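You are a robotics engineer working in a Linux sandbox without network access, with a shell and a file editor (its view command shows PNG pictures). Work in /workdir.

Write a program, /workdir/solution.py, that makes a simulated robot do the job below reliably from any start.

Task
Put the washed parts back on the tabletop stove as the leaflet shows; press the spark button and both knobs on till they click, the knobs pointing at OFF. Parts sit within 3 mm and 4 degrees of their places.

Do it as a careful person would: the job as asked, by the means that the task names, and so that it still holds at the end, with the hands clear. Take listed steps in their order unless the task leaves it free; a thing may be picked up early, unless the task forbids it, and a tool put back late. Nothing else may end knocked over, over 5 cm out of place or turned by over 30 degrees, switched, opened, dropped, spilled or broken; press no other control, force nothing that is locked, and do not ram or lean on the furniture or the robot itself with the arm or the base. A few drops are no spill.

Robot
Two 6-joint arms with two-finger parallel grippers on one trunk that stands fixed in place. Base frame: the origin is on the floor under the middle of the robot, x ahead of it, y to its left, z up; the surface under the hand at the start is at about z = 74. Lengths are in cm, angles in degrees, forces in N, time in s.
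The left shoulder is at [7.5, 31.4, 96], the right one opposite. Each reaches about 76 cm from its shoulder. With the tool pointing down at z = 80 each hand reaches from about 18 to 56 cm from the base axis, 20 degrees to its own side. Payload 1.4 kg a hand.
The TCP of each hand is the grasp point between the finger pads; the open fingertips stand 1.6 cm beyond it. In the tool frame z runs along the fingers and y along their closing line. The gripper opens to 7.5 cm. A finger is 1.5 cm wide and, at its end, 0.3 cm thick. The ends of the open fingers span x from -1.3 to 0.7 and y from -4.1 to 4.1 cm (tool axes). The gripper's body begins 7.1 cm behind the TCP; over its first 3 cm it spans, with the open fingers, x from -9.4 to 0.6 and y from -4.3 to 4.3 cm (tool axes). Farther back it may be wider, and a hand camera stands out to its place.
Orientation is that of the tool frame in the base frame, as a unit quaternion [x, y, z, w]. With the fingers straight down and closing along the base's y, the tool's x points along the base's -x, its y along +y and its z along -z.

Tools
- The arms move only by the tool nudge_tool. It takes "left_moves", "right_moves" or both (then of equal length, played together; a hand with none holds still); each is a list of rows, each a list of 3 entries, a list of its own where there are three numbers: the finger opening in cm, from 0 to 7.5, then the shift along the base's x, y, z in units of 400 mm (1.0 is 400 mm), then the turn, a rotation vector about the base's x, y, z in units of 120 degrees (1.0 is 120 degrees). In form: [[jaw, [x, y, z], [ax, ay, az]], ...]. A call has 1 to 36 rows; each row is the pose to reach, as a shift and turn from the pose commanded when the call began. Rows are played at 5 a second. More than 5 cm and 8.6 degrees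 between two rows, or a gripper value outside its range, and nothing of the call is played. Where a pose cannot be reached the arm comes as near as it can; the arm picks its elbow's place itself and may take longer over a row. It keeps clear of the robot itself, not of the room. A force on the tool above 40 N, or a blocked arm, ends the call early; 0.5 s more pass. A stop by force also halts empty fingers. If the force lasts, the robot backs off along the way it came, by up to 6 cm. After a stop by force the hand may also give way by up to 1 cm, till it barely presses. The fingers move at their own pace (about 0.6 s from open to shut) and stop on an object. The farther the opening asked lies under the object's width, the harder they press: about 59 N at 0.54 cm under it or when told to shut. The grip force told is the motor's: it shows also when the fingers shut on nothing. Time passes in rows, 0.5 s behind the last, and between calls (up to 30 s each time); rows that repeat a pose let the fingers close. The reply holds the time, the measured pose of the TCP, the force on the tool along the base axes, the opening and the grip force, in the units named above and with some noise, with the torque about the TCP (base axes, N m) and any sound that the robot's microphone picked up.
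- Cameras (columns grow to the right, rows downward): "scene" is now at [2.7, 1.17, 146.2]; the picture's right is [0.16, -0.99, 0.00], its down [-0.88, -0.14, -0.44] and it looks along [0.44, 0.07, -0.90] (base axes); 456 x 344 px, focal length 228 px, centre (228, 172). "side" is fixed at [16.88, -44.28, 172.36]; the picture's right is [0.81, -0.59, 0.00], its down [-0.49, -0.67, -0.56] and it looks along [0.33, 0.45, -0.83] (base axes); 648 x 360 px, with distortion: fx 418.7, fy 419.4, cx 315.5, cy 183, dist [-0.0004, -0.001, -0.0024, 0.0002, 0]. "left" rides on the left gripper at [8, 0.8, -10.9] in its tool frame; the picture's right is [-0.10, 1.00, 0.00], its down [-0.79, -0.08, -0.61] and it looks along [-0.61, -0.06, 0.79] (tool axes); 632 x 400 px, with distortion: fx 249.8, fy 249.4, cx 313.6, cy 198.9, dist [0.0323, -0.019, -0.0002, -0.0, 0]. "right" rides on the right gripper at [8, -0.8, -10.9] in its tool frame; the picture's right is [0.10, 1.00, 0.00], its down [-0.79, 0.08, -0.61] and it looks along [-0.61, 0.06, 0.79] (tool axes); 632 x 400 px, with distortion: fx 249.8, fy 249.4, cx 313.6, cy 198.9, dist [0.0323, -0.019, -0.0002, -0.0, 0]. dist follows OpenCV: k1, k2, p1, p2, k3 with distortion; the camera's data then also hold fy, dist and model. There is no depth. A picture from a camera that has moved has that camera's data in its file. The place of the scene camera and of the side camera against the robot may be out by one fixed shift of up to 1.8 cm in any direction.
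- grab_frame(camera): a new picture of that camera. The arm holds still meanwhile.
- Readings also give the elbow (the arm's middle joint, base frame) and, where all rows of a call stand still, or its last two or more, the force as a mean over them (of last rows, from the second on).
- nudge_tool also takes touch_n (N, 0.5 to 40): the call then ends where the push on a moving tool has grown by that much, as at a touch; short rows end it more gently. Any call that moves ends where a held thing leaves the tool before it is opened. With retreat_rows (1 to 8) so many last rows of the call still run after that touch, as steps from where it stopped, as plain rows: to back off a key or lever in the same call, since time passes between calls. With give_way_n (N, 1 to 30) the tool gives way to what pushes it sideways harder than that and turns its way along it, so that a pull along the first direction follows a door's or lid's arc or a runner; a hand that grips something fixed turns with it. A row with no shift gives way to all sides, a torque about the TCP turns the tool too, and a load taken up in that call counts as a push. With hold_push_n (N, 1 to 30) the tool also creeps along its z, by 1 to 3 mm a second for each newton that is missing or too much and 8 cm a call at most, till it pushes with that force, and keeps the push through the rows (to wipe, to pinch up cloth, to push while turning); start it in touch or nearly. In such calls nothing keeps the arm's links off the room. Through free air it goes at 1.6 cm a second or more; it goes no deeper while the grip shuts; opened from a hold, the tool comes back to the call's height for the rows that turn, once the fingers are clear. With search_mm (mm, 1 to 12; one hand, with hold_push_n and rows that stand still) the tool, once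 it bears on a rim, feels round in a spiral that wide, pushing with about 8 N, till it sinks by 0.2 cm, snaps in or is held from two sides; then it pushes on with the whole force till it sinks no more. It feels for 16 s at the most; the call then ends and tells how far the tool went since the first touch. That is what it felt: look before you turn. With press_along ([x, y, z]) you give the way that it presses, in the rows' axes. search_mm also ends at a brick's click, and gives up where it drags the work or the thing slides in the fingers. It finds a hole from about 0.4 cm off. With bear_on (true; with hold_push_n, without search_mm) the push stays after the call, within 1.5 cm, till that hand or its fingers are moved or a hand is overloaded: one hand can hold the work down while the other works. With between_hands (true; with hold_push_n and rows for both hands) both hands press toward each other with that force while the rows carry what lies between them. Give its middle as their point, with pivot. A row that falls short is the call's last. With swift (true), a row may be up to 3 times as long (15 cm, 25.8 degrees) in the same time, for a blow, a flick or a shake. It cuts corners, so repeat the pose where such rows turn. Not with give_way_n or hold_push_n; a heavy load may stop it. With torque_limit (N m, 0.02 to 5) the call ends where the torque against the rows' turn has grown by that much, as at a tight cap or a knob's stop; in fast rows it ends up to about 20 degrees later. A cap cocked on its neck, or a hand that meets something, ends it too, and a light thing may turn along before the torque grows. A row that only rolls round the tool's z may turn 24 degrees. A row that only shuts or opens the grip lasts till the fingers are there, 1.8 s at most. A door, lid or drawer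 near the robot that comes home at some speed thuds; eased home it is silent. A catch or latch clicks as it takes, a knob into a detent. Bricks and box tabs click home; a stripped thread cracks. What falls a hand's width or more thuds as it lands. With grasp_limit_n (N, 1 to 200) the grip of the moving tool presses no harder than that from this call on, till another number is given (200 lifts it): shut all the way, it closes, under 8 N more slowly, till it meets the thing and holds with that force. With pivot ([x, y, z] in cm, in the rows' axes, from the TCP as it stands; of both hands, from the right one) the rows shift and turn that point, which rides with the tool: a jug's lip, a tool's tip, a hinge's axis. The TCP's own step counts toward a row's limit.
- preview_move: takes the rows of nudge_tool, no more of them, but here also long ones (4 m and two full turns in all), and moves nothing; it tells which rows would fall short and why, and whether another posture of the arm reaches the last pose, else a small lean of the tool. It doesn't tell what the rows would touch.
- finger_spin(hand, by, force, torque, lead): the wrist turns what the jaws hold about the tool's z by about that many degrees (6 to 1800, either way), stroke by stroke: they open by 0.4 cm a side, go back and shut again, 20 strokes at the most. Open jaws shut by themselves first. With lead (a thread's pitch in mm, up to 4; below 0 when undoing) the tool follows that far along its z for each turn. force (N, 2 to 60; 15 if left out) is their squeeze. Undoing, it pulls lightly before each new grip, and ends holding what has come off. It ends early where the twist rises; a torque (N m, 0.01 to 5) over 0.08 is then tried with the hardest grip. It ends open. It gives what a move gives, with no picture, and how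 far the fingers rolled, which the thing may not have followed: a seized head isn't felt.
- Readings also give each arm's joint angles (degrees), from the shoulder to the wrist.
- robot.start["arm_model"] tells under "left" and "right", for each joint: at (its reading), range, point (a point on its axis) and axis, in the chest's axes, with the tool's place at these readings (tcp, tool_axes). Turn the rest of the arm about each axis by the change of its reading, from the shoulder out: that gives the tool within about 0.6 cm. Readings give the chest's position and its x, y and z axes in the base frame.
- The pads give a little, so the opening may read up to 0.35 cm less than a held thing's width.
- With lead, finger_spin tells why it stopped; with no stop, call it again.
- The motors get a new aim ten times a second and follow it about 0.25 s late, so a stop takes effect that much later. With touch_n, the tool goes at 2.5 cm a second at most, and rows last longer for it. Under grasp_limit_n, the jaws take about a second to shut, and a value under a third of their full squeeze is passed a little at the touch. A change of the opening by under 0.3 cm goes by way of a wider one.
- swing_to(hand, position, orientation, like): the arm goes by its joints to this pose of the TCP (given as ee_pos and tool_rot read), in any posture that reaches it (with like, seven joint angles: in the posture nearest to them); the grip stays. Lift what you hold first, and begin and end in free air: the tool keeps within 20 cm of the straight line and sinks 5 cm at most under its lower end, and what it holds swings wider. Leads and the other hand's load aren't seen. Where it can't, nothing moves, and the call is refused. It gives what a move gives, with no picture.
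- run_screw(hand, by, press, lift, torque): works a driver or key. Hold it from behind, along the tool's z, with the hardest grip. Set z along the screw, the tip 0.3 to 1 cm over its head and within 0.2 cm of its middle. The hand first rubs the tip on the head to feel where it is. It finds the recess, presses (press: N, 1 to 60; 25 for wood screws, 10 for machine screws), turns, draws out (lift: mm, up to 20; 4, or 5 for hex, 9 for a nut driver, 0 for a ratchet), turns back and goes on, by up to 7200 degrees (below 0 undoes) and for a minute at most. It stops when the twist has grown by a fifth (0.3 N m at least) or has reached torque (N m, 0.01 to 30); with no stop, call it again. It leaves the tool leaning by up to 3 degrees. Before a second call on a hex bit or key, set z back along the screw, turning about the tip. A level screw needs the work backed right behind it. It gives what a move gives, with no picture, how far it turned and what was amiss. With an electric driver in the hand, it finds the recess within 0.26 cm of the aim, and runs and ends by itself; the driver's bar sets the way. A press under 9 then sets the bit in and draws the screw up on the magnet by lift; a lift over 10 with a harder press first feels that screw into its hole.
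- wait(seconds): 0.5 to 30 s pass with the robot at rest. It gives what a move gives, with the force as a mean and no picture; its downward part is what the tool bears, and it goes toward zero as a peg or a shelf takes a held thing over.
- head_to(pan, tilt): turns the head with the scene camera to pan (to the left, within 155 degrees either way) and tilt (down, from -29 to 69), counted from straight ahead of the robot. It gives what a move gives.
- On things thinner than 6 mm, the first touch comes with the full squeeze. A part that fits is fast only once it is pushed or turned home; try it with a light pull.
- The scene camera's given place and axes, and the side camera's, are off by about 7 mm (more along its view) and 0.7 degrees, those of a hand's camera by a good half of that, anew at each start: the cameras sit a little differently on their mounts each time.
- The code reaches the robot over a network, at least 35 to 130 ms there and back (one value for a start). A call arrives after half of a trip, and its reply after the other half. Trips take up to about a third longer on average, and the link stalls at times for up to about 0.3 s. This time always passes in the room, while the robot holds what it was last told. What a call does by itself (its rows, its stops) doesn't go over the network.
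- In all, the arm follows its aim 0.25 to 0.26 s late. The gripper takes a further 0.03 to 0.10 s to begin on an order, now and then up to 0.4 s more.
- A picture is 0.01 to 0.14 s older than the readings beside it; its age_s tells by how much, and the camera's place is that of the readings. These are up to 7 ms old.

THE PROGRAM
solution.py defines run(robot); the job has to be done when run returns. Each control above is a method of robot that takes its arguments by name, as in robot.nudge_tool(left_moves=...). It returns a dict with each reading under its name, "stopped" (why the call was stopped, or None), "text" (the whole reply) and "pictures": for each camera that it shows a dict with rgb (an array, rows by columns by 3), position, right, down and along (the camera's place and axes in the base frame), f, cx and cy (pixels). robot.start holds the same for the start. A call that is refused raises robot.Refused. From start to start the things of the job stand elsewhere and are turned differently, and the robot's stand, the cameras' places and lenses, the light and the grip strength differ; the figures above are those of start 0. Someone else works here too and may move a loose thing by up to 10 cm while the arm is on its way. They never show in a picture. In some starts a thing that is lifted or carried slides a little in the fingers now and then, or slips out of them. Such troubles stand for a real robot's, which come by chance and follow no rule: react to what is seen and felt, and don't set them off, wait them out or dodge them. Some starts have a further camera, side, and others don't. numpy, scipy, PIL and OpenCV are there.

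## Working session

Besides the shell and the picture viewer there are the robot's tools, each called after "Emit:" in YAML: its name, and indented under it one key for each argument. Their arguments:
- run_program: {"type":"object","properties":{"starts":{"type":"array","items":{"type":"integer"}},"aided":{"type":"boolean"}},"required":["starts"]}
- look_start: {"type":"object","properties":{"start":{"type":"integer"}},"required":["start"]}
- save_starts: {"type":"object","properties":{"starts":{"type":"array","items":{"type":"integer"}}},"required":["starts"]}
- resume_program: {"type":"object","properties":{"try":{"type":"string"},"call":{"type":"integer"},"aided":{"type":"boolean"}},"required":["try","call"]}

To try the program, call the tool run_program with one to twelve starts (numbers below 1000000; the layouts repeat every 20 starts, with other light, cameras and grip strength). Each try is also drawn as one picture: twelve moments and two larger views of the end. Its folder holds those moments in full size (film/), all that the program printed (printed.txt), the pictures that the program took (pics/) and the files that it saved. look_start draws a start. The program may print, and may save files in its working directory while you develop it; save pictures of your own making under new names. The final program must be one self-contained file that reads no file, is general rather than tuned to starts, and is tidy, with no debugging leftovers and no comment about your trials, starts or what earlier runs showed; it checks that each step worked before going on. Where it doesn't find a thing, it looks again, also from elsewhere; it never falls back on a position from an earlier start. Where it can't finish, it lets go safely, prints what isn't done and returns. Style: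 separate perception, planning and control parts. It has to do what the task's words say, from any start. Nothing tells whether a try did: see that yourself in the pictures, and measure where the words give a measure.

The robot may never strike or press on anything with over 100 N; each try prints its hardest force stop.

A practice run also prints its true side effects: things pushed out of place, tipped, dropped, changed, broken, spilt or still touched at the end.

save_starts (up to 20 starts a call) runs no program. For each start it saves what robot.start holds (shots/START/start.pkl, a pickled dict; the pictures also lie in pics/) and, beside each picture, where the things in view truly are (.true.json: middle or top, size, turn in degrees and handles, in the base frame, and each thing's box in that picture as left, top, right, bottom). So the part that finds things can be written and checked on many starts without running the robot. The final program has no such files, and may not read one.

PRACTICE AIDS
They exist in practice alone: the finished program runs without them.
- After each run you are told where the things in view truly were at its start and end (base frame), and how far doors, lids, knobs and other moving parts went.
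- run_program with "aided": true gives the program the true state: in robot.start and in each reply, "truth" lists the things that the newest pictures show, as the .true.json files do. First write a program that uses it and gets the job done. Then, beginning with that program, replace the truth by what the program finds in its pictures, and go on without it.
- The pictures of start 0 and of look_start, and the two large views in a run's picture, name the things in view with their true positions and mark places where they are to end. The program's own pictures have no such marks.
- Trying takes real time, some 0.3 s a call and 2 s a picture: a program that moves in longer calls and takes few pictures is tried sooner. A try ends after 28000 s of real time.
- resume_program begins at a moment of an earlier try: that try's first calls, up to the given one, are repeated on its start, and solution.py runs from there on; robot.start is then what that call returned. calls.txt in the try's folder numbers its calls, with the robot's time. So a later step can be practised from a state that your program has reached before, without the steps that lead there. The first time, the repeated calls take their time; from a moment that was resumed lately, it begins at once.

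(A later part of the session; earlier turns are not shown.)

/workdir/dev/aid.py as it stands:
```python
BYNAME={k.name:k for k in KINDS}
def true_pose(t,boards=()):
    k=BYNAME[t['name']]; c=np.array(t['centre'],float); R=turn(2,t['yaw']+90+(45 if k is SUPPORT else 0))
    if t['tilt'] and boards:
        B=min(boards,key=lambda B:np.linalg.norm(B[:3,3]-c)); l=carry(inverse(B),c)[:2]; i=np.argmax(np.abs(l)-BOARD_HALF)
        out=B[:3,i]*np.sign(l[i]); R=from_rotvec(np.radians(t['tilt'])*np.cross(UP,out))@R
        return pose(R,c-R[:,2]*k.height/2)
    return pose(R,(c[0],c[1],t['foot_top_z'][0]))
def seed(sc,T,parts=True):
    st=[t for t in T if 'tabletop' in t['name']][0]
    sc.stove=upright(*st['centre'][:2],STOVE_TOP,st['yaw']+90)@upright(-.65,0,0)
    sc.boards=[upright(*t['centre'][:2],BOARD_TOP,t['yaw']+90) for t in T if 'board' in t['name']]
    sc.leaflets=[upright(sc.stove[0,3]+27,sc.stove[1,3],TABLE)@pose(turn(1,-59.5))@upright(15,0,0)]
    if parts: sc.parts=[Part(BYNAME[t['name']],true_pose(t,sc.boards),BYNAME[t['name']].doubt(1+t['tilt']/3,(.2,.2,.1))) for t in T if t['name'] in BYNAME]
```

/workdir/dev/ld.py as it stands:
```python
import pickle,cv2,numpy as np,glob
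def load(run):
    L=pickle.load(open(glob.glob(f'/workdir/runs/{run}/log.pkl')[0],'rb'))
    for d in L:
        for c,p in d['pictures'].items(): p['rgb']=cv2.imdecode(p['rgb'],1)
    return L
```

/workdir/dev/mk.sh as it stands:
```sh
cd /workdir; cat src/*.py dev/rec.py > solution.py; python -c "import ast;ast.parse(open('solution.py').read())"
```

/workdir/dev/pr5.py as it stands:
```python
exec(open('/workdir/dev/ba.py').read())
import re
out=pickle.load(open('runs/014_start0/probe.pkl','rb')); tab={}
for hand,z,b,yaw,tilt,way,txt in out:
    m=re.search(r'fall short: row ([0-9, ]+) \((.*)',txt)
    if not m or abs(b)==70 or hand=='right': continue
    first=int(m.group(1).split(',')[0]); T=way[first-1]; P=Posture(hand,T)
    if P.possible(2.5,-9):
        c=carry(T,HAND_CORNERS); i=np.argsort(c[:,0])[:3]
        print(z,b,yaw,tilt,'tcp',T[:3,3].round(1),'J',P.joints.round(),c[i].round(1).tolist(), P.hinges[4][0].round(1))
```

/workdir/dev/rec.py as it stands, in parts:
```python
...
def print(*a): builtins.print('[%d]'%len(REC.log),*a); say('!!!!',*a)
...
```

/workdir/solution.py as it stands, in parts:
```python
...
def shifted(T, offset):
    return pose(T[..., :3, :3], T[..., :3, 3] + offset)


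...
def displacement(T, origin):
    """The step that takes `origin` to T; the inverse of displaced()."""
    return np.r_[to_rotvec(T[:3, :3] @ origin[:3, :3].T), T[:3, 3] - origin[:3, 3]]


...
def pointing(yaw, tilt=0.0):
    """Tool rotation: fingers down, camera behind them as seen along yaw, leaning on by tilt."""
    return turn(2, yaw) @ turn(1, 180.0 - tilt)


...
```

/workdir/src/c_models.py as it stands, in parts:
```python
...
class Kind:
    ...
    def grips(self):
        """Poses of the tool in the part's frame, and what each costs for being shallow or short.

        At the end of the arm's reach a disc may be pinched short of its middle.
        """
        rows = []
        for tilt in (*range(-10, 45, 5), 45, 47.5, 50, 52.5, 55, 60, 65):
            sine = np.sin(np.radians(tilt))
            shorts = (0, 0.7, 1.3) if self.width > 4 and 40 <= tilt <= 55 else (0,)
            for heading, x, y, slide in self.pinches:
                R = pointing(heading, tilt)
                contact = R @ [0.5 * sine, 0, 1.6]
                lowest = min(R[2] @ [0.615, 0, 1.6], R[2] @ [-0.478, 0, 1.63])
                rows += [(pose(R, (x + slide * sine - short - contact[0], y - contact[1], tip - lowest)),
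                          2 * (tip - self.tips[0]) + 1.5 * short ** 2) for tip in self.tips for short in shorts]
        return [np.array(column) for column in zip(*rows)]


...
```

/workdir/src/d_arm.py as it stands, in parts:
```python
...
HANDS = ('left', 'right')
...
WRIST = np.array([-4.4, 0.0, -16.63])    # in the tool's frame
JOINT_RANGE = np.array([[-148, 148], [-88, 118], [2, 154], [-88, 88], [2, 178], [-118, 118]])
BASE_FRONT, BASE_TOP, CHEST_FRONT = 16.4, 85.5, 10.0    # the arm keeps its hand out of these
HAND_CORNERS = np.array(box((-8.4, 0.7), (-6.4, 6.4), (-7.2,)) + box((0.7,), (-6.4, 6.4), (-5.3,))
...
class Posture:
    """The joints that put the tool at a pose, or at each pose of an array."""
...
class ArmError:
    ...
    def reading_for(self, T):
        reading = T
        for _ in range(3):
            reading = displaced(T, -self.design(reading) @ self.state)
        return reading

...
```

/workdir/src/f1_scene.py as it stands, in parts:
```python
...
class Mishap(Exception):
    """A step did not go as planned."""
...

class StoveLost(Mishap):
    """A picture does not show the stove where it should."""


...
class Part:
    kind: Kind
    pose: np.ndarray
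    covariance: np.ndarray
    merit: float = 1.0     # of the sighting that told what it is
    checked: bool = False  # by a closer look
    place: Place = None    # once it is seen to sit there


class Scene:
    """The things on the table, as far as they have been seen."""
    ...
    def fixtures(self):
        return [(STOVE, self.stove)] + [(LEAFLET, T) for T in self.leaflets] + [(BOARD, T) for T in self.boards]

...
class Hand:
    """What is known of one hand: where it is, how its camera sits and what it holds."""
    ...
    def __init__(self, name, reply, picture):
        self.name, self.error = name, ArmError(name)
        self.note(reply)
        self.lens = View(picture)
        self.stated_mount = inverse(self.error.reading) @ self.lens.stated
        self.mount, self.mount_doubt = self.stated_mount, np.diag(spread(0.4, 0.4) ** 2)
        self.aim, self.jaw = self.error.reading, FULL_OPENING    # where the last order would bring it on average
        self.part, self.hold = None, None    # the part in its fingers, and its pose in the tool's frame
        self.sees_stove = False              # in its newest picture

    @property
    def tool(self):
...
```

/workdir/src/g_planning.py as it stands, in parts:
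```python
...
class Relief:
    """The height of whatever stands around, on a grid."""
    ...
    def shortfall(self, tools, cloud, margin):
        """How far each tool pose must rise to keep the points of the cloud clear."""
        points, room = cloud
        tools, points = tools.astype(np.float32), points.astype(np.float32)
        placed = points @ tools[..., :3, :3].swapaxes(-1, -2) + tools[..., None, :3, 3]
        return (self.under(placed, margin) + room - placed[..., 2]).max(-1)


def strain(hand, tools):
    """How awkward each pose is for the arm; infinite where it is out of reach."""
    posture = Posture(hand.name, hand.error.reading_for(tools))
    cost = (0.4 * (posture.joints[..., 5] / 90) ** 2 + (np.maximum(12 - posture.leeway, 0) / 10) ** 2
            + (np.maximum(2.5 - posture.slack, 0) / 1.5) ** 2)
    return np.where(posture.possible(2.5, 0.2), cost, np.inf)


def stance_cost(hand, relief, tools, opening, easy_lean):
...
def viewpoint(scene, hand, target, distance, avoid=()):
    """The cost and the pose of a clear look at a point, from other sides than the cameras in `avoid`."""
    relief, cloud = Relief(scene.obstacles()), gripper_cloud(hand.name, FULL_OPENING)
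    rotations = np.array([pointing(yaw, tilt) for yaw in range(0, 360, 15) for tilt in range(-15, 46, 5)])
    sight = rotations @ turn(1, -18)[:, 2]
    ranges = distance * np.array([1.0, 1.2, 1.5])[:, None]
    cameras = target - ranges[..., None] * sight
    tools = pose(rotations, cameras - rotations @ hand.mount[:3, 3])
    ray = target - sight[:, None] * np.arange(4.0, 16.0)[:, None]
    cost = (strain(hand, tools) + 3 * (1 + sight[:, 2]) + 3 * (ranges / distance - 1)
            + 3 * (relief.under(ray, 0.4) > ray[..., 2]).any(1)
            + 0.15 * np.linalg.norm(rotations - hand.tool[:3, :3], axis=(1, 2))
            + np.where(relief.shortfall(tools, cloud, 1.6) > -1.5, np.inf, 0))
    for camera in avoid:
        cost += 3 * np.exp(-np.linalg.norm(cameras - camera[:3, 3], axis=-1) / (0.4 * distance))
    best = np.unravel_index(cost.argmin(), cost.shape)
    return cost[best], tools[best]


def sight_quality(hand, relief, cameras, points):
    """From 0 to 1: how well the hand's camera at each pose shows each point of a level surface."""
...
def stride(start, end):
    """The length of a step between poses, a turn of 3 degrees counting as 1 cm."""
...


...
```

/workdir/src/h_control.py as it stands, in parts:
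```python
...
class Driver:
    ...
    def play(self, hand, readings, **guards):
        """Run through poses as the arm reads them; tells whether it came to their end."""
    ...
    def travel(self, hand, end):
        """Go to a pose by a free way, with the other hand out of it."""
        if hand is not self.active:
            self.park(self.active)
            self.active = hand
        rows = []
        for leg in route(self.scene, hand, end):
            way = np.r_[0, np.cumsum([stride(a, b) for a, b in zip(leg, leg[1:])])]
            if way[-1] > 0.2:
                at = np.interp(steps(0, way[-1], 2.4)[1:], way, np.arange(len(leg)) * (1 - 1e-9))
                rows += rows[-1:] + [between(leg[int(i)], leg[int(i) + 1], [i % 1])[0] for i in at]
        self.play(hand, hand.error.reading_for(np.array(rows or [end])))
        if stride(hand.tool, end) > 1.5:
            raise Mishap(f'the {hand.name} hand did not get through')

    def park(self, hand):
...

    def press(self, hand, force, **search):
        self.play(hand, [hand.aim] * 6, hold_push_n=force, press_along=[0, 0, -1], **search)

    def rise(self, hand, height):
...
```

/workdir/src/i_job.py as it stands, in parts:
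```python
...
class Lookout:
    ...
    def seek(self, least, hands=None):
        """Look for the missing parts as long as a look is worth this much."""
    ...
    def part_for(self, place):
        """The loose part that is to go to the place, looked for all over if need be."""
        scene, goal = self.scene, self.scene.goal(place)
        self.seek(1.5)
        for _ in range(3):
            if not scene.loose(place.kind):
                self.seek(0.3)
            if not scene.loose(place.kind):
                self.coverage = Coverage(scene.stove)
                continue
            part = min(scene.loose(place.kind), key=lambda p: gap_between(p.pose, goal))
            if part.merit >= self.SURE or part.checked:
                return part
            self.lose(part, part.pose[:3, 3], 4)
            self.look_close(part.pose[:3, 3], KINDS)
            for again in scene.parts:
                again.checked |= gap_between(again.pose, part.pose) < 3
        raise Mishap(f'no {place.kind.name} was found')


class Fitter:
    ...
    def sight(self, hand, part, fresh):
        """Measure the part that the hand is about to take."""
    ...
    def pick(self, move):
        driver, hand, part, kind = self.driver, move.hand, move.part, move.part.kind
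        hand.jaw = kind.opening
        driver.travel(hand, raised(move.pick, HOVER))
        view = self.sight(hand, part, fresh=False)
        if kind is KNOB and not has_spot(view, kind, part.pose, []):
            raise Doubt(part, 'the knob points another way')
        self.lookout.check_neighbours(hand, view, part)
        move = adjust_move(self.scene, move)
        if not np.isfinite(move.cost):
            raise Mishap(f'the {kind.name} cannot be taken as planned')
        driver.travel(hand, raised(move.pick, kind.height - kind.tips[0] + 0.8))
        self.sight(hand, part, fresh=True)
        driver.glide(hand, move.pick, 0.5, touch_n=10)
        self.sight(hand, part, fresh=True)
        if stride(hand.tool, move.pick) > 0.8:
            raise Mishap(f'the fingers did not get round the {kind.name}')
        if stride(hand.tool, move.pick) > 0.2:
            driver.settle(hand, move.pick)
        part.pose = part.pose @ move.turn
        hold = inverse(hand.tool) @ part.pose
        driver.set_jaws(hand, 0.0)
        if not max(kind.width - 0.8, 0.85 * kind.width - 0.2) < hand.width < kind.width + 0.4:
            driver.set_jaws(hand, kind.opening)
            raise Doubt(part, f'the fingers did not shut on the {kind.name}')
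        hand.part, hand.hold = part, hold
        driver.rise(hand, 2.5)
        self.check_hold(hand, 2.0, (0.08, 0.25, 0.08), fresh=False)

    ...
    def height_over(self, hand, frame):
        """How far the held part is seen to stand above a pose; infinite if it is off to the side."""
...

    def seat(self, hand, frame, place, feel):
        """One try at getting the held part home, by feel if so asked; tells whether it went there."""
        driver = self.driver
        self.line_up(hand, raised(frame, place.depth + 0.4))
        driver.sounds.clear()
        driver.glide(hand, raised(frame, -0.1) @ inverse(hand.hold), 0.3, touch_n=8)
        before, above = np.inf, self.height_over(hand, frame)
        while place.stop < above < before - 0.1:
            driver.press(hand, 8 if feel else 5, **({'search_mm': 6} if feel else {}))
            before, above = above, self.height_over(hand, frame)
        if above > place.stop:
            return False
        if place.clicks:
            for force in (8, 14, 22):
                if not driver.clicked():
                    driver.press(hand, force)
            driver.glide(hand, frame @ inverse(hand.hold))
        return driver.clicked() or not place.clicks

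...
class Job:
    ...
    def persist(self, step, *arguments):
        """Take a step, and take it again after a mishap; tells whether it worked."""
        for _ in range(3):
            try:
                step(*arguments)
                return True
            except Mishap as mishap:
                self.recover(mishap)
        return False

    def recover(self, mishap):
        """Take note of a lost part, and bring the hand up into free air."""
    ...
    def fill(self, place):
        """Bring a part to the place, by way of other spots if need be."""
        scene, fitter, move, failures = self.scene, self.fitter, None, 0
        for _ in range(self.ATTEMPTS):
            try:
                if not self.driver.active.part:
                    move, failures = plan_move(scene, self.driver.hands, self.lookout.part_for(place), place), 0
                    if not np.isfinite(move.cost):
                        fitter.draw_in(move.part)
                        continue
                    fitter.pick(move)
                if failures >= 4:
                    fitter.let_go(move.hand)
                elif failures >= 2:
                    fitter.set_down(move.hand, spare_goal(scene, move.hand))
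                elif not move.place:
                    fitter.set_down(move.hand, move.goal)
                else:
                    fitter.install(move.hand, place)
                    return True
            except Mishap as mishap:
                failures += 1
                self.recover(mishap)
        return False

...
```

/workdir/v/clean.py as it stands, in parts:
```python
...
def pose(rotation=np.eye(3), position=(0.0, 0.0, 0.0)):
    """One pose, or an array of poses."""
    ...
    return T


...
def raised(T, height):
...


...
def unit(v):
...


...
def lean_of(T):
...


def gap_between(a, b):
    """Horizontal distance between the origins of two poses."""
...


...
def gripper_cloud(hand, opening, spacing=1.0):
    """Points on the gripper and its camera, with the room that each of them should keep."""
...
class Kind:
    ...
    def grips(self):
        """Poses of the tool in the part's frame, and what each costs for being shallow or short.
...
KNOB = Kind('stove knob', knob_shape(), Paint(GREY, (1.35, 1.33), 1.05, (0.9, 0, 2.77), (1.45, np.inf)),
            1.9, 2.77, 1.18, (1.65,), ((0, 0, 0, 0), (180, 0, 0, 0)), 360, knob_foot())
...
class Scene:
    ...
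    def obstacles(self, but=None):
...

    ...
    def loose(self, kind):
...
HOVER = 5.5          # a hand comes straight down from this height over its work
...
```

```bash
cd /workdir && python - <<'EOF'
def sub(p,a,b,n=1):
    s=open(p).read(); assert s.count(a)>=1,(p,a); open(p,'w').write(s.replace(a,b))
sub('src/d_arm.py','16.4, 85.5, 10.0','16.5, 86.5, 11.3')
sub('src/c_models.py','range(-10, 45, 5)','range(-20, 45, 5)')
# balked poses
sub('src/f1_scene.py','''        self.sees_stove = False              # in its newest picture
''','''        self.sees_stove = False              # in its newest picture
        self.balked = []                     # poses that it has lately failed to reach
''')
sub('src/g_planning.py','''            + (np.maximum(2.5 - posture.slack, 0) / 1.5) ** 2)
    return''','''            + (np.maximum(2.5 - posture.slack, 0) / 1.5) ** 2)
    for T in hand.balked:
        cost += 2.5 * np.exp(-(np.linalg.norm((tools - T) * [8, 8, 8, 1], axis=(-2, -1)) / 7) ** 2)
    return''')
sub('src/h_control.py','''        if stride(hand.tool, end) > 1.5:
            raise''','''        if stride(hand.tool, end) > 1.5:
            hand.balked.append(end)
            raise''')
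sub('src/i_job.py','''        if stride(hand.tool, move.pick) > 0.8:
            raise''','''        if stride(hand.tool, move.pick) > 0.8:
            hand.balked.append(move.pick)
            raise''')
sub('src/i_job.py','''        scene, fitter, move, failures = self.scene, self.fitter, None, 0
''','''        scene, fitter, move, failures = self.scene, self.fitter, None, 0
        for hand in self.driver.hands:
            hand.balked.clear()
''')
# second sighting
sub('src/i_job.py','''        self.seek(1.5)
        for _ in range(3):
''','''        self.seek(1.5)
        doubted = []
        for _ in range(4):
''')
sub('src/i_job.py','''            if part.merit >= self.SURE or part.checked:
                return part
''','''            part.checked |= any(gap_between(part.pose, T) < 3 for T in doubted)
            if part.merit >= self.SURE or part.checked:
                return part
            doubted.append(part.pose)
''')
sub('src/i_job.py','''            for again in scene.parts:
                again.checked |= gap_between(again.pose, part.pose) < 3
''','')
sub('src/f1_scene.py','checked: bool = False  # by a closer look','checked: bool = False  # by a second look')
EOF
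python dev/pr5.py; python - <<'EOF'
exec(open('/workdir/dev/ba.py').read()); exec(open('/workdir/dev/aid.py').read())
import json
for n,pts in ((10,[(73.6,-29.2,74.4),(69,-3,74),(66,34,74.6),(62,48,74.6)]),(13,[(21,-27,74.6),(21.3,-20,74.6),(24.5,31.6,74.6)]),(16,[(72,-20,74.6)])):
    s=pickle.load(open(f'shots/{n}/start.pkl','rb')); T=json.load(open(f'shots/{n}/pics/000_scene.true.json'))['things']
    sc=Scene(); seed(sc,T); hands=[Hand(h,s,s['pictures'][h]) for h in HANDS]
    for p in pts:
      for h in hands:
        c,t=viewpoint(sc,h,np.array(p),20); cam=t@h.mount; r=p-cam[:3,3]
        print(n,p,h.name,'%.1f'%c,'dist %.0f down %.2f'%(np.linalg.norm(r),-unit(r)[2]),'q',sight_quality(h,Relief(sc.fixtures()),cam[None],np.array([p])).round(2))
EOF
```

```text
10 (73.6, -29.2, 74.4) left inf dist 20 down 1.00 q [[1.]]
10 (73.6, -29.2, 74.4) right 1.8 dist 20 down 0.45 q [[0.01]]
10 (69, -3, 74) left 4.9 dist 30 down 0.53 q [[0.27]]
10 (69, -3, 74) right 3.4 dist 30 down 0.53 q [[0.27]]
10 (66, 34, 74.6) left 1.1 dist 20 down 0.67 q [[0.73]]
10 (66, 34, 74.6) right inf dist 20 down 1.00 q [[1.]]
10 (62, 48, 74.6) left 1.1 dist 20 down 0.67 q [[0.73]]
10 (62, 48, 74.6) right inf dist 20 down 1.00 q [[1.]]
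13 (21, -27, 74.6) left 2.2 dist 20 down 0.60 q [[0.51]]
13 (21, -27, 74.6) right 0.1 dist 20 down 1.00 q [[1.]]
13 (21.3, -20, 74.6) left 1.3 dist 24 down 1.00 q [[1.]]
13 (21.3, -20, 74.6) right 0.3 dist 20 down 1.00 q [[1.]]
13 (24.5, 31.6, 74.6) left 0.1 dist 20 down 1.00 q [[1.]]
13 (24.5, 31.6, 74.6) right 2.3 dist 24 down 0.60 q [[0.51]]
16 (72, -20, 74.6) left inf dist 20 down 1.00 q [[1.]]
16 (72, -20, 74.6) right 1.7 dist 20 down 0.53 q [[0.27]]
```

```bash
cd /workdir && python - <<'EOF'
def sub(p,a,b,n=1):
    s=open(p).read(); assert s.count(a)>=1,(p,a); open(p,'w').write(s.replace(a,b))
sub('src/g_planning.py','''    cost = (strain(hand, tools) + 3 * (1 + sight[:, 2]) + 3 * (ranges / distance - 1)
''','''    cost = (strain(hand, tools) + np.interp(-sight[:, 2], (0.4, 0.6, 1), (6, 1.2, 0)) + 3 * (ranges / distance - 1)
''')
sub('src/f1_scene.py','''class StoveLost(Mishap):''','''class NotFound(Mishap):
    """A part has been looked for all over, in vain."""


class StoveLost(Mishap):''')
sub('src/i_job.py','''        raise Mishap(f'no {place.kind.name} was found')''','''        raise NotFound(f'no {place.kind.name} was found')''')
sub('src/i_job.py','''        doubted = []
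        for _ in range(4):''','''        doubted = []
        for _ in range(7):''')
sub('src/i_job.py','''                    return True
            except Mishap as mishap:
                failures += 1''','''                    return True
            except NotFound as mishap:
                print(mishap)
                break
            except Mishap as mishap:
                failures += 1''')
sub('src/h_control.py','''    def press(self, hand, force, **search):
        self.play(hand, [hand.aim] * 6, hold_push_n=force, press_along=[0, 0, -1], **search)
''','''    def press(self, hand, force, slide=(0, 0, 0), **search):
        """Push straight down, and meanwhile slide sideways by so much."""
        readings = shifted(hand.aim, np.outer([0, 0, 0.33, 0.67, 1, 1, 1], slide))
        self.play(hand, readings, hold_push_n=force, press_along=[0, 0, -1], **search)
''')
sub('src/i_job.py','''        before, above = np.inf, self.height_over(hand, frame)
        while place.stop < above < before - 0.1:
            driver.press(hand, 8 if feel else 5, **({'search_mm': 6} if feel else {}))
            before, above = above, self.height_over(hand, frame)
        if above > place.stop:
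''','''        above = self.height_over(hand, frame)
        for _ in range(4):
            if not place.stop < above < np.inf:
                break
            if feel:
                driver.press(hand, 8, search_mm=6)
            else:
                driver.press(hand, 5, 1.3 * (frame - hand.part.pose)[:3, 3] * [1, 1, 0])
            before, above = above, self.height_over(hand, frame)
            if above > before - 0.1 and (feel or gap_between(hand.part.pose, frame) < 0.1):
                break
        if above > place.stop:
''')
EOF
sed -n '/def seat/,/return driver.clicked/p' src/i_job.py; sh dev/mk.sh; python dev/lint.py solution.py | head; (OMP_NUM_THREADS=1 python dev/plan0.py 13 18 9 > /tmp/p0a.txt 2>&1 &) ; OMP_NUM_THREADS=1 python dev/plan0.py 11 19 8; cat /tmp/p0a.txt
```

```text
    def seat(self, hand, frame, place, feel):
        """One try at getting the held part home, by feel if so asked; tells whether it went there."""
        driver = self.driver
        self.line_up(hand, raised(frame, place.depth + 0.4))
        driver.sounds.clear()
        driver.glide(hand, raised(frame, -0.1) @ inverse(hand.hold), 0.3, touch_n=8)
        above = self.height_over(hand, frame)
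        for _ in range(4):
            if not place.stop < above < np.inf:
                break
            if feel:
                driver.press(hand, 8, search_mm=6)
            else:
                driver.press(hand, 5, 1.3 * (frame - hand.part.pose)[:3, 3] * [1, 1, 0])
            before, above = above, self.height_over(hand, frame)
            if above > before - 0.1 and (feel or gap_between(hand.part.pose, frame) < 0.1):
                break
        if above > place.stop:
            return False
        if place.clicks:
            for force in (8, 14, 22):
                if not driver.clicked():
                    driver.press(hand, force)
            driver.glide(hand, frame @ inverse(hand.hold))
        return driver.clicked() or not place.clicks
unused param at in flanks
unused param thickness in prism
unused param ys in box
unused param zs in box
unused param spacing in gripper_cloud
unused local shorts in grips
unused local x in grips
unused local y in grips
unused local slide in grips
unused local contact in grips
layout 11 13
  Ldrip pan: l0/0.0 | Rdrip pan: r5/0.4 | Llarge head: l10/0.3 | Rsmall head: r10/0.4 | Llarge flame: r5/2.3>(32,3,81) l0/0.0 | Rsmall flame: l15/0.7 | Llarge cap: l0/0.1 | Rsmall cap: r20/1.5 | Lpan support: l0/0.1 | Rpan support: r0/0.3 | Lstove knob: l10/3.7>(30,36,75) l0/0.4 | Rstove knob: l0/1.7 | spark button: r5/0.1 17.5s
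layout 19 13
  Ldrip pan: l0/0.1 | Rdrip pan: r7/0.4 | Llarge head: l10/0.3 | Rsmall head: r40/4.6 | Llarge flame: r5/2.3>(32,8,81) l0/0.0 | Rsmall flame: l10/0.3 | Llarge cap: l5/0.8 | Rsmall cap: r20/1.2 | Lpan support: l5/0.1 | Rpan support: r5/0.7 | Lstove knob: NONE | Rstove knob: r5/0.4 | spark button: r15/0.6 16.2s
layout 8 13
  Ldrip pan: l0/0.0 | Rdrip pan: r6/0.5 | Llarge head: l10/0.3 | Rsmall head: r20/1.2 | Llarge flame: r0/2.2>(32,3,81) l0/0.0 | Rsmall flame: l15/0.6 | Llarge cap: l0/0.0 | Rsmall cap: r10/0.4 | Lpan support: l5/0.1 | Rpan support: r0/0.3 | Lstove knob: l10/3.5>(30,36,75) l0/0.4 | Rstove knob: r0/0.4 | spark button: r5/0.1 15.1s
layout 13 13
  Ldrip pan: l0/0.0 | Rdrip pan: r0/0.0 | Llarge head: l0/0.0 | Rsmall head: r15/0.7 | Llarge flame: r5/2.3>(28,-2,81) l0/0.0 | Rsmall flame: l15/0.6 | Llarge cap: l0/0.0 | Rsmall cap: r15/2.3 | Lpan support: l5/0.1 | Rpan support: r3/0.2 | Lstove knob: l5/1.1 | Rstove knob: r15/1.1 | spark button: r0/0.0 15.0s
layout 18 13
  Ldrip pan: l0/0.0 | Rdrip pan: r5/0.5 | Llarge head: l10/0.3 | Rsmall head: r25/2.3 | Llarge flame: r0/2.7>(32,3,81) l0/0.0 | Rsmall flame: l15/0.6 | Llarge cap: l0/0.0 | Rsmall cap: r10/0.4 | Lpan support: l5/0.1 | Rpan support: r5/0.1 | Lstove knob: l10/3.5>(30,36,75) l0/0.4 | Rstove knob: r5/2.7 | spark button: r5/0.1 16.8s
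```

```bash
cd /workdir && cat /tmp/p0a.txt | tail -2; cat > dev/k3.py <<'EOF'
exec(open('/workdir/dev/ba.py').read()); exec(open('/workdir/dev/aid.py').read())
import json
n=int(sys.argv[1]); s=pickle.load(open(f'shots/{n}/start.pkl','rb')); T=json.load(open(f'shots/{n}/pics/000_scene.true.json'))['things']
sc=Scene(); seed(sc,T); hands=[Hand(h,s,s['pictures'][h]) for h in HANDS]
for t in T: print(t['name'],t['centre'],t['yaw'],t['tilt'])
part=max(sc.loose(KNOB),key=lambda p:p.pose[1,3]); h=hands[0]
relief=Relief(sc.obstacles(part))
for g in KNOB.grips[0][:30]:
    tool=part.pose@g; P=Posture(h.name,h.error.reading_for(tool));  Q=Posture(h.name,h.error.reading_for(raised(tool,HOVER)))
    print('head %4.0f lean %3.0f'%(np.degrees(np.arctan2(-tool[0,1],tool[1,1])),180-lean_of(tool)),P.joints.round(),'lee %.1f %.1f'%(P.leeway,Q.leeway),'short %.1f'%relief.shortfall(tool,gripper_cloud(h.name,KNOB.opening),0.4), 'hover',Q.joints.round())
EOF
python dev/k3.py 19
```

```text
layout 9 13
  Ldrip pan: l5/0.1 | Rdrip pan: r2/0.7 | Llarge head: l20/1.2 | Rsmall head: r45/5.2>(57,-29,75) r15/0.6 | Llarge flame: r0/2.6>(37,-2,81) l10/0.3 | Rsmall flame: l30/2.6 | Llarge cap: l10/0.3 | Rsmall cap: r15/0.7 | Lpan support: l0/0.1 | Rpan support: r3/0.1 | Lstove knob: l0/0.6 | Rstove knob: r0/0.1 | spark button: r5/0.1 17.8s
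tabletop stove [40.6, 12.8, 78.3] -90.0 0
drip pan [50.6, 53.9, 75.3] -90.0 0
pan support [31.3, 53.9, 77.3] -90.0 0
large burner head [54.6, 39.2, 75.7] -90.0 0
large flame ring [42.3, -17.0, 75.2] -87.0 0
large burner cap [24.4, 42.0, 75.3] -81.0 0
drip pan [58.5, -35.8, 75.2] -161.0 4
pan support [31.0, -29.6, 77.3] -91.0 0
small burner head [67.0, -15.2, 75.1] 131.0 0
small flame ring [45.6, 39.2, 75.2] -90.0 0
small burner cap [33.9, -16.5, 75.3] -30.0 0
stove knob [23.1, 33.3, 75.7] 2.0 11
stove knob [27.6, -14.9, 76.0] -91.0 0
spark button [41.0, -22.3, 75.6] -91.0 0
green draining board [40.9, -24.1, 74.3] -91.0 0
teal draining board [41.1, 48.2, 74.3] -90.0 0
head   92 lean   9 [ 31.  10. 151.  24.  82. -61.] lee -0.5 6.2 short -1.9 hover [ 31.  -2. 146.  41.  82. -61.]
head  -88 lean  31 [-29.  24. 148.  25. 116.  55.] lee 0.7 1.7 short 2.9 hover [-29.  10. 145.  42. 116.  55.]
head   92 lean   4 [ 27.   7. 153.  22.  87. -65.] lee -0.4 6.1 short -1.9 hover [ 27.  -6. 147.  40.  87. -65.]
head  -88 lean  26 [-26.  20. 150.  23. 113.  60.] lee 0.7 1.7 short 2.1 hover [-26.   6. 147.  41. 113.  60.]
head   92 lean   1 [ 23.   4. 154.  21.  91. -69.] lee -0.5 5.6 short -1.9 hover [ 23.  -9. 148.  40.  91. -69.]
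head  -88 lean  21 [-23.  15. 152.  22. 109.  64.] lee 0.6 1.7 short 1.4 hover [-22.   1. 148.  40. 109.  64.]
head   92 lean   6 [ 18.   2. 156.  21.  96. -73.] lee -1.7 4.7 short -1.1 hover [ 18. -11. 149.  40.  96. -74.]
head  -88 lean  16 [-19.  11. 154.  21. 105.  69.] lee -0.1 3.6 short 0.9 hover [-19.  -3. 149.  39. 105.  69.]
head   92 lean  11 [ 14.   1. 157.  21. 101. -78.] lee -2.6 4.0 short -0.9 hover [ 13. -12. 150.  40. 101. -78.]
head  -88 lean  11 [-15.   8. 155.  20. 100.  73.] lee -1.5 3.8 short 0.4 hover [-14.  -6. 150.  39. 100.  73.]
head   92 lean  16 [  8.   0. 157.  21. 106. -83.] lee -3.0 3.6 short -0.4 hover [  8. -13. 150.  40. 106. -83.]
head  -88 lean   6 [-10.   5. 156.  20.  96.  78.] lee -2.4 3.4 short -0.1 hover [-10.  -9. 151.  40.  96.  78.]
head   92 lean  21 [  3.   1. 157.  22. 111. -89.] lee -2.9 3.7 short -0.4 hover [  3. -12. 150.  42. 111. -89.]
head  -88 lean   1 [ -5.   2. 157.  21.  91.  83.] lee -2.9 3.4 short -0.5 hover [ -5. -11. 151.  40.  91.  83.]
head   92 lean  26 [ -2.   2. 156.  24. 116. -94.] lee -2.3 3.2 short -0.5 hover [ -2. -11. 150.  43. 116. -94.]
head  -88 lean   4 [ -0.   1. 157.  22.  86.  88.] lee -2.9 3.6 short -0.6 hover [ -0. -12. 150.  42.  86.  88.]
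head   92 lean  31 [  -7.    4.  155.   26.  121. -101.] lee -1.2 2.4 short -0.3 hover [  -7.   -9.  149.   45.  121. -101.]
head  -88 lean   9 [  5.   0. 156.  24.  81.  93.] lee -2.5 4.2 short -1.0 hover [  5. -12. 150.  43.  81.  93.]
head   92 lean  36 [ -12.    8.  154.   29.  125. -107.] lee 0.3 1.4 short 0.1 hover [ -12.   -5.  148.   47.  125. -107.]
head  -88 lean  14 [ 10.   1. 156.  26.  76.  99.] lee -1.6 5.0 short -1.1 hover [ 10. -11. 149.  45.  76.  99.]
head   92 lean  41 [ -16.   12.  152.   32.  129. -114.] lee 0.9 1.1 short 0.5 hover [ -16.   -1.  147.   50.  129. -114.]
head  -88 lean  19 [ 15.   2. 154.  28.  71. 104.] lee -0.3 4.6 short -1.8 hover [ 15. -10. 148.  47.  71. 104.]
head   92 lean  46 [ -20.   16.  149.   36.  132. -121.] lee -2.8 -2.7 short 0.7 hover [ -20.    3.  145.   53.  132. -121.]
head  -88 lean  24 [ 20.   5. 153.  31.  67. 110.] lee 0.1 3.9 short -1.9 hover [ 20.  -7. 146.  49.  67. 110.]
head   92 lean  51 [ -24.   22.  146.   41.  134. -128.] lee -10.0 -9.9 short 1.2 hover [ -24.    9.  143.   57.  135. -128.]
head  -88 lean  29 [ 25.   8. 150.  34.  63. 116.] lee 0.0 2.4 short -1.9 hover [ 25.  -4. 145.  52.  63. 116.]
head   92 lean  56 [ -27.   27.  143.   46.  136. -135.] lee -17.2 -17.1 short 1.6 hover [ -27.   14.  141.   61.  137. -135.]
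head  -88 lean  34 [ 29.  12. 148.  38.  60. 122.] lee -3.6 -3.5 short -1.9 hover [ 29.  -0. 143.  55.  60. 122.]
head   92 lean  58 [ -29.   30.  141.   49.  137. -139.] lee -20.9 -20.8 short 1.8 hover [ -29.   17.  140.   63.  137. -139.]
head  -88 lean  37 [ 31.  14. 146.  40.  58. 125.] lee -6.6 -6.5 short -1.9 hover [ 31.   2. 142.  56.  58. 124.]
```

```bash
cd /workdir && python -c "
import pickle;s=pickle.load(open('shots/0/start.pkl','rb'));
for k,v in s['arm_model']['left'].items(): print(k,v)"; cat src/a_*.py src/b_*.py src/c_*.py src/d_*.py > solution.py; cat >> solution.py <<'EOF'

import pickle
def run(robot):
    s=robot.start; out=[]; hand='left'
    T0=pose(Rotation.from_quat(s[hand+'_tool_rot']).as_matrix(),s[hand+'_ee_pos'])
    for jaw in (7.5,3.0):
      for y,z in ((33,76.5),(33,82),(20,76.5),(44,76.5)):
        for yaw in (-90,-60,-30,0,30,60,90):
            for tilt in (-20,-8,5,20):
                xs=np.r_[36,np.arange(29,12.1,-0.5)]
                tools=pose(pointing(yaw,tilt),np.c_[xs,0*xs+y,0*xs+z])
                way=[pose(pointing(yaw/2,0),tools[0][:3,3]+[0,0,10])]+list(tools)
                rows=[[jaw,(displacement(T,T0)[3:]/40).tolist(),(np.degrees(displacement(T,T0)[:3])/120).tolist()] for T in way]
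                try: r=robot.preview_move(**{hand+'_moves':rows}); txt=r['text']
                except robot.Refused as e: txt='REFUSED '+str(e); r={}
                out.append((hand,jaw,y,z,yaw,tilt,np.array(way),txt))
    pickle.dump(out,open('probe.pkl','wb'))
EOF
```

```text
at [-42.92, 3.69, 0.0, 99.01, 77.05, 90.4, -42.82]
range [[-148.0, 173.0], [-88.0, 118.0], [0.0, 0.0], [2.0, 175.0], [-88.0, 88.0], [2.0, 178.0], [-118.0, 118.0]]
point [[6.0, 30.0, -4.09], [7.47, 31.36, 0.0], [7.47, 31.36, 0.0], [8.71, 32.52, 26.35], [27.18, 49.69, 26.81], [30.09, 52.4, 19.43], [27.2, 49.74, 15.88]]
axis [[0.0, 0.0, -1.0], [-0.6809, 0.7323, 0.0], [0.0, 0.0, 0.0], [-0.6809, 0.7323, 0.0], [-0.6809, 0.7323, 0.0], [0.7323, 0.6809, 0.0043], [0.0016, -0.0081, 1.0]]
slides [False, False, False, False, False, False, False]
tcp [22.77, 49.84, 2.79]
tool_axes [[-1.0, -0.0017, 0.0016], [-0.0017, 1.0, 0.0081], [-0.0016, 0.0081, -1.0]]
```

Emit:
run_program:
  starts: [0]
  aided: true

```text
start 0: the program ran to its end; ended at 23 s after 224 calls; force stops 0; side effects: none; picture: runs/015_start0/film.png
truly, at the start (base frame, cm): tabletop stove middle [43.8, 12.5, 78.3], turned -90.0 degrees; drip pan middle [55.5, 53.6, 75.3], turned -92.0 degrees; pan support middle [36.2, 54.3, 77.3], turned -92.0 degrees; large burner head middle [59.0, 38.8, 75.7], turned -92.0 degrees; large flame ring middle [51.5, -36.5, 75.1], turned 146.0 degrees; large burner cap middle [41.0, 39.4, 75.3], turned -92.0 degrees; drip pan middle [65.3, -30.0, 75.2], turned -91.0 degrees; pan support middle [34.8, -32.9, 77.3], turned 81.0 degrees; small burner head middle [64.4, -13.6, 75.5], turned 126.0 degrees; small flame ring middle [50.0, 39.1, 75.2], turned -92.0 degrees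; small burner cap middle [49.8, -26.1, 75.3], turned -145.0 degrees; stove knob middle [33.4, 36.7, 76.0], turned 76.0 degrees; stove knob middle [29.1, -17.6, 76.0], turned -71.0 degrees; spark button middle [49.2, -19.7, 75.6], turned -35.0 degrees; teal draining board middle [45.8, 48.2, 74.3], turned -92.0 degrees; green draining board middle [46.1, -22.2, 74.3], turned -90.0 degrees
truly, at the end (base frame, cm): tabletop stove middle [43.8, 12.5, 78.3], turned -90.0 degrees; drip pan middle [55.5, 53.6, 75.3], turned -92.0 degrees; pan support middle [36.2, 54.3, 77.3], turned -92.0 degrees; large burner head middle [59.0, 38.8, 75.7], turned -92.0 degrees; large flame ring middle [51.5, -36.5, 75.1], turned 146.0 degrees; large burner cap middle [41.0, 39.4, 75.3], turned -92.0 degrees; drip pan middle [65.3, -30.0, 75.2], turned -91.0 degrees; pan support middle [34.8, -32.9, 77.3], turned 81.0 degrees; small burner head middle [64.4, -13.6, 75.5], turned 126.0 degrees; small flame ring middle [50.0, 39.1, 75.2], turned -92.0 degrees; small burner cap middle [49.8, -26.1, 75.3], turned -145.0 degrees; stove knob middle [33.4, 36.7, 76.0], turned 76.0 degrees; stove knob middle [29.1, -17.6, 76.0], turned -71.0 degrees; spark button middle [49.2, -19.7, 75.6], turned -35.0 degrees; teal draining board middle [45.8, 48.2, 74.3], turned -92.0 degrees; green draining board middle [46.1, -22.2, 74.3], turned -90.0 degrees
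```

```bash
cd /workdir && cat > dev/pr6.py <<'EOF'
exec(open('/workdir/dev/ba.py').read())
import re
out=pickle.load(open('runs/015_start0/probe.pkl','rb')); tab={}
for hand,jaw,y,z,yaw,tilt,way,txt in out:
    m=re.search(r'fall short: row ([0-9, ]+) \((.*)',txt)
    first=int(m.group(1).split(',')[0]) if m else 37
    T=way[first-2]; P=Posture(hand,T)
    tab.setdefault((y,z,tilt,jaw),[]).append('%4.1f(%3.0f,%4.1f)%s'%(T[0,3],P.joints[2],P.leeway,' ' if m and 'body' in m.group(2)[:50] else '*'))
for k in sorted(tab): print('%-22s'%str(k),' '.join(tab[k]))
EOF
sed -i 's/\[2, 154\]/[2, 173]/' src/d_arm.py; python dev/pr6.py
```

```text
(20, 76.5, -20, 3.0)   22.5(134,-1.2)  21.0(129,-1.4)  18.5(132,-2.9)  16.0(142,-4.8)  18.5(144,-2.9)  21.0(150,-1.4)  22.5(161,-1.2) 
(20, 76.5, -20, 7.5)   22.5(134,-1.2)  21.0(129,-1.4)  18.5(132,-2.9)  16.0(142,-4.8)  18.5(144,-2.9)  21.0(150,-1.4)  22.5(161,-1.2) 
(20, 76.5, -8, 3.0)    22.5(142,-1.2)  22.0(138,-0.1)  19.5(141,-0.9)  16.5(150,-9.7)  19.5(150,-0.9)  21.5(153,-1.6)  22.5(160,-1.2) 
(20, 76.5, -8, 7.5)    22.5(142,-1.2)  22.0(138,-0.1)  19.5(141,-0.9)  16.5(150,-9.7)  19.5(150,-0.9)  21.5(153,-1.6)  22.5(160,-1.2) 
(20, 76.5, 5, 3.0)     22.5(150,-1.2)  22.5(148,-1.8)  20.5(152,-5.1)  20.5(153,-6.0)  20.5(154,-5.1)  22.5(153,-1.8)  22.5(156,-1.2) 
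(20, 76.5, 5, 7.5)     22.5(150,-1.2)  22.5(148,-1.8)  20.5(152,-5.1)  20.5(153,-6.0)  20.5(154,-5.1)  22.5(153,-1.8)  22.5(156,-1.2) 
(20, 76.5, 20, 3.0)    22.5(158,-1.2)  23.0(160,-6.6)  28.0(151,-4.7)  36.0(133,17.4)  29.0(145,-1.7)  25.0(148,-1.3)  28.5(136,-0.7)*
(20, 76.5, 20, 7.5)    22.5(158,-1.2)  23.0(160,-6.6)  28.0(151,-4.7)  36.0(133,17.4)  29.0(145,-1.7)  25.0(148,-1.3)  28.5(136,-0.7)*
(33, 76.5, -20, 3.0)   22.5(155,-1.2)  21.0(147,-1.4)  18.5(145,-2.9)  16.0(147,-4.8)  18.5(141,-2.9)  21.0(140,-1.4)  22.5(147,-1.2) 
(33, 76.5, -20, 7.5)   22.5(155,-1.2)  21.0(147,-1.4)  18.5(145,-2.9)  16.0(147,-4.8)  18.5(141,-2.9)  21.0(140,-1.4)  22.5(147,-1.2) 
(33, 76.5, -8, 3.0)    22.5(159,-1.2)  21.5(153,-1.6)  19.5(152,-0.9)  18.0(152,-5.2)  19.5(149,-0.9)  21.5(148,-1.6)  22.5(153,-1.2) 
(33, 76.5, -8, 7.5)    22.5(159,-1.2)  21.5(153,-1.6)  19.5(152,-0.9)  18.0(152,-5.2)  19.5(149,-0.9)  21.5(148,-1.6)  22.5(153,-1.2) 
(33, 76.5, 5, 3.0)     22.5(159,-1.2)  22.5(157,-1.8)  20.5(159,-5.1)  21.5(156,-3.0)  20.5(158,-5.1)  22.5(155,-1.8)  22.5(158,-1.2) 
(33, 76.5, 5, 7.5)     22.5(159,-1.2)  22.5(157,-1.8)  20.5(159,-5.1)  21.5(156,-3.0)  20.5(158,-5.1)  22.5(155,-1.8)  22.5(158,-1.2) 
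(33, 76.5, 20, 3.0)    22.5(156,-1.2)  23.0(160,-6.6)  28.5(153,-3.2)  36.0(137,17.4)  29.0(153,-1.7)  25.0(159,-1.3)  22.5(160,-1.2) 
(33, 76.5, 20, 7.5)    22.5(156,-1.2)  23.0(160,-6.6)  28.5(153,-3.2)  36.0(137,17.4)  29.0(153,-1.7)  25.0(159,-1.3)  22.5(160,-1.2) 
(33, 82, -20, 3.0)     22.5(152,-1.2)  21.0(144, 1.4)  19.5(140, 0.1)  17.5(141,-0.3)  19.5(136, 0.1)  21.0(138, 1.4)  22.5(144,-1.2) 
(33, 82, -20, 7.5)     22.5(152,-1.2)  21.0(144, 1.4)  19.5(140, 0.1)  17.5(141,-0.3)  19.5(136, 0.1)  21.0(138, 1.4)  22.5(144,-1.2) 
(33, 82, -8, 3.0)      22.5(154, 2.5)  21.0(149, 1.9)  19.5(147,-0.9)  20.0(144, 0.8)  20.5(143, 2.1)  21.0(145, 1.9)  22.5(148, 2.5) 
(33, 82, -8, 7.5)      22.5(154, 2.5)  21.0(149, 1.9)  19.5(147,-0.9)  20.0(144, 0.8)  20.5(143, 2.1)  21.0(145, 1.9)  22.5(148, 2.5) 
(33, 82, 5, 3.0)       22.0(154, 2.2)  21.5(153, 2.2)  20.0(154,-6.6)  22.5(148,-0.0)  22.5(149, 0.9)  21.5(152, 2.2)  22.0(153, 2.2) 
(33, 82, 5, 7.5)       22.0(154, 2.2)  21.5(153, 2.2)  20.0(154,-6.6)  22.5(148,-0.0)  22.5(149, 0.9)  21.5(152, 2.2)  22.0(153, 2.2) 
(33, 82, 20, 3.0)      22.0(152, 0.7)  22.5(155, 0.7)  21.0(161,-10.1)  23.5(159,-4.5)  22.5(160,-5.6)  22.5(158, 0.7)  22.0(155, 0.7) 
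(33, 82, 20, 7.5)      22.0(152, 0.7)  22.5(155, 0.7)  21.0(161,-10.1)  23.5(159,-4.5)  22.5(160,-5.6)  22.5(158, 0.7)  22.0(155, 0.7) 
(44, 76.5, -20, 3.0)   22.5(161,-1.2)  21.0(150,-1.4)  18.5(142,-2.9)  16.0(137,-4.8)  14.0(134,-16.4)  12.5(134,-24.1)* 12.5(135,-24.0)*
(44, 76.5, -20, 7.5)   22.5(161,-1.2)  21.0(150,-1.4)  18.5(142,-2.9)  16.0(137,-4.8)  14.0(134,-16.4)  12.5(134,-24.1)* 12.5(135,-24.0)*
(44, 76.5, -8, 3.0)    22.5(158,-1.2)  21.5(151,-1.6)  19.5(146,-0.9)  16.5(145,-9.7)  15.5(142,-12.9)  14.0(143,-19.1)  12.5(146,-24.0)*
(44, 76.5, -8, 7.5)    22.5(158,-1.2)  21.5(151,-1.6)  19.5(146,-0.9)  16.5(145,-9.7)  15.5(142,-12.9)  14.0(143,-19.1)  12.5(146,-24.0)*
(44, 76.5, 5, 3.0)     26.5(143,-0.5)* 22.5(148,-1.8)  20.5(149,-5.1)  17.5(152,-15.0)  19.0(148,-9.6)  17.5(151,-14.3)  22.5(144,-1.2) 
(44, 76.5, 5, 7.5)     26.5(143,-0.5)* 22.5(148,-1.8)  20.5(149,-5.1)  17.5(152,-15.0)  19.0(148,-9.6)  17.5(151,-14.3)  22.5(144,-1.2) 
(44, 76.5, 20, 3.0)    36.0(113,-0.9)* 23.0(144,-6.6)  22.0(151,-10.4)  20.0(158,-15.0)  29.0(145,-1.7)  25.0(152,-1.3)  22.5(154,-1.2) 
(44, 76.5, 20, 7.5)    36.0(113,-0.9)* 23.0(144,-6.6)  22.0(151,-10.4)  20.0(158,-15.0)  29.0(145,-1.7)  25.0(152,-1.3)  22.5(154,-1.2) 
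```

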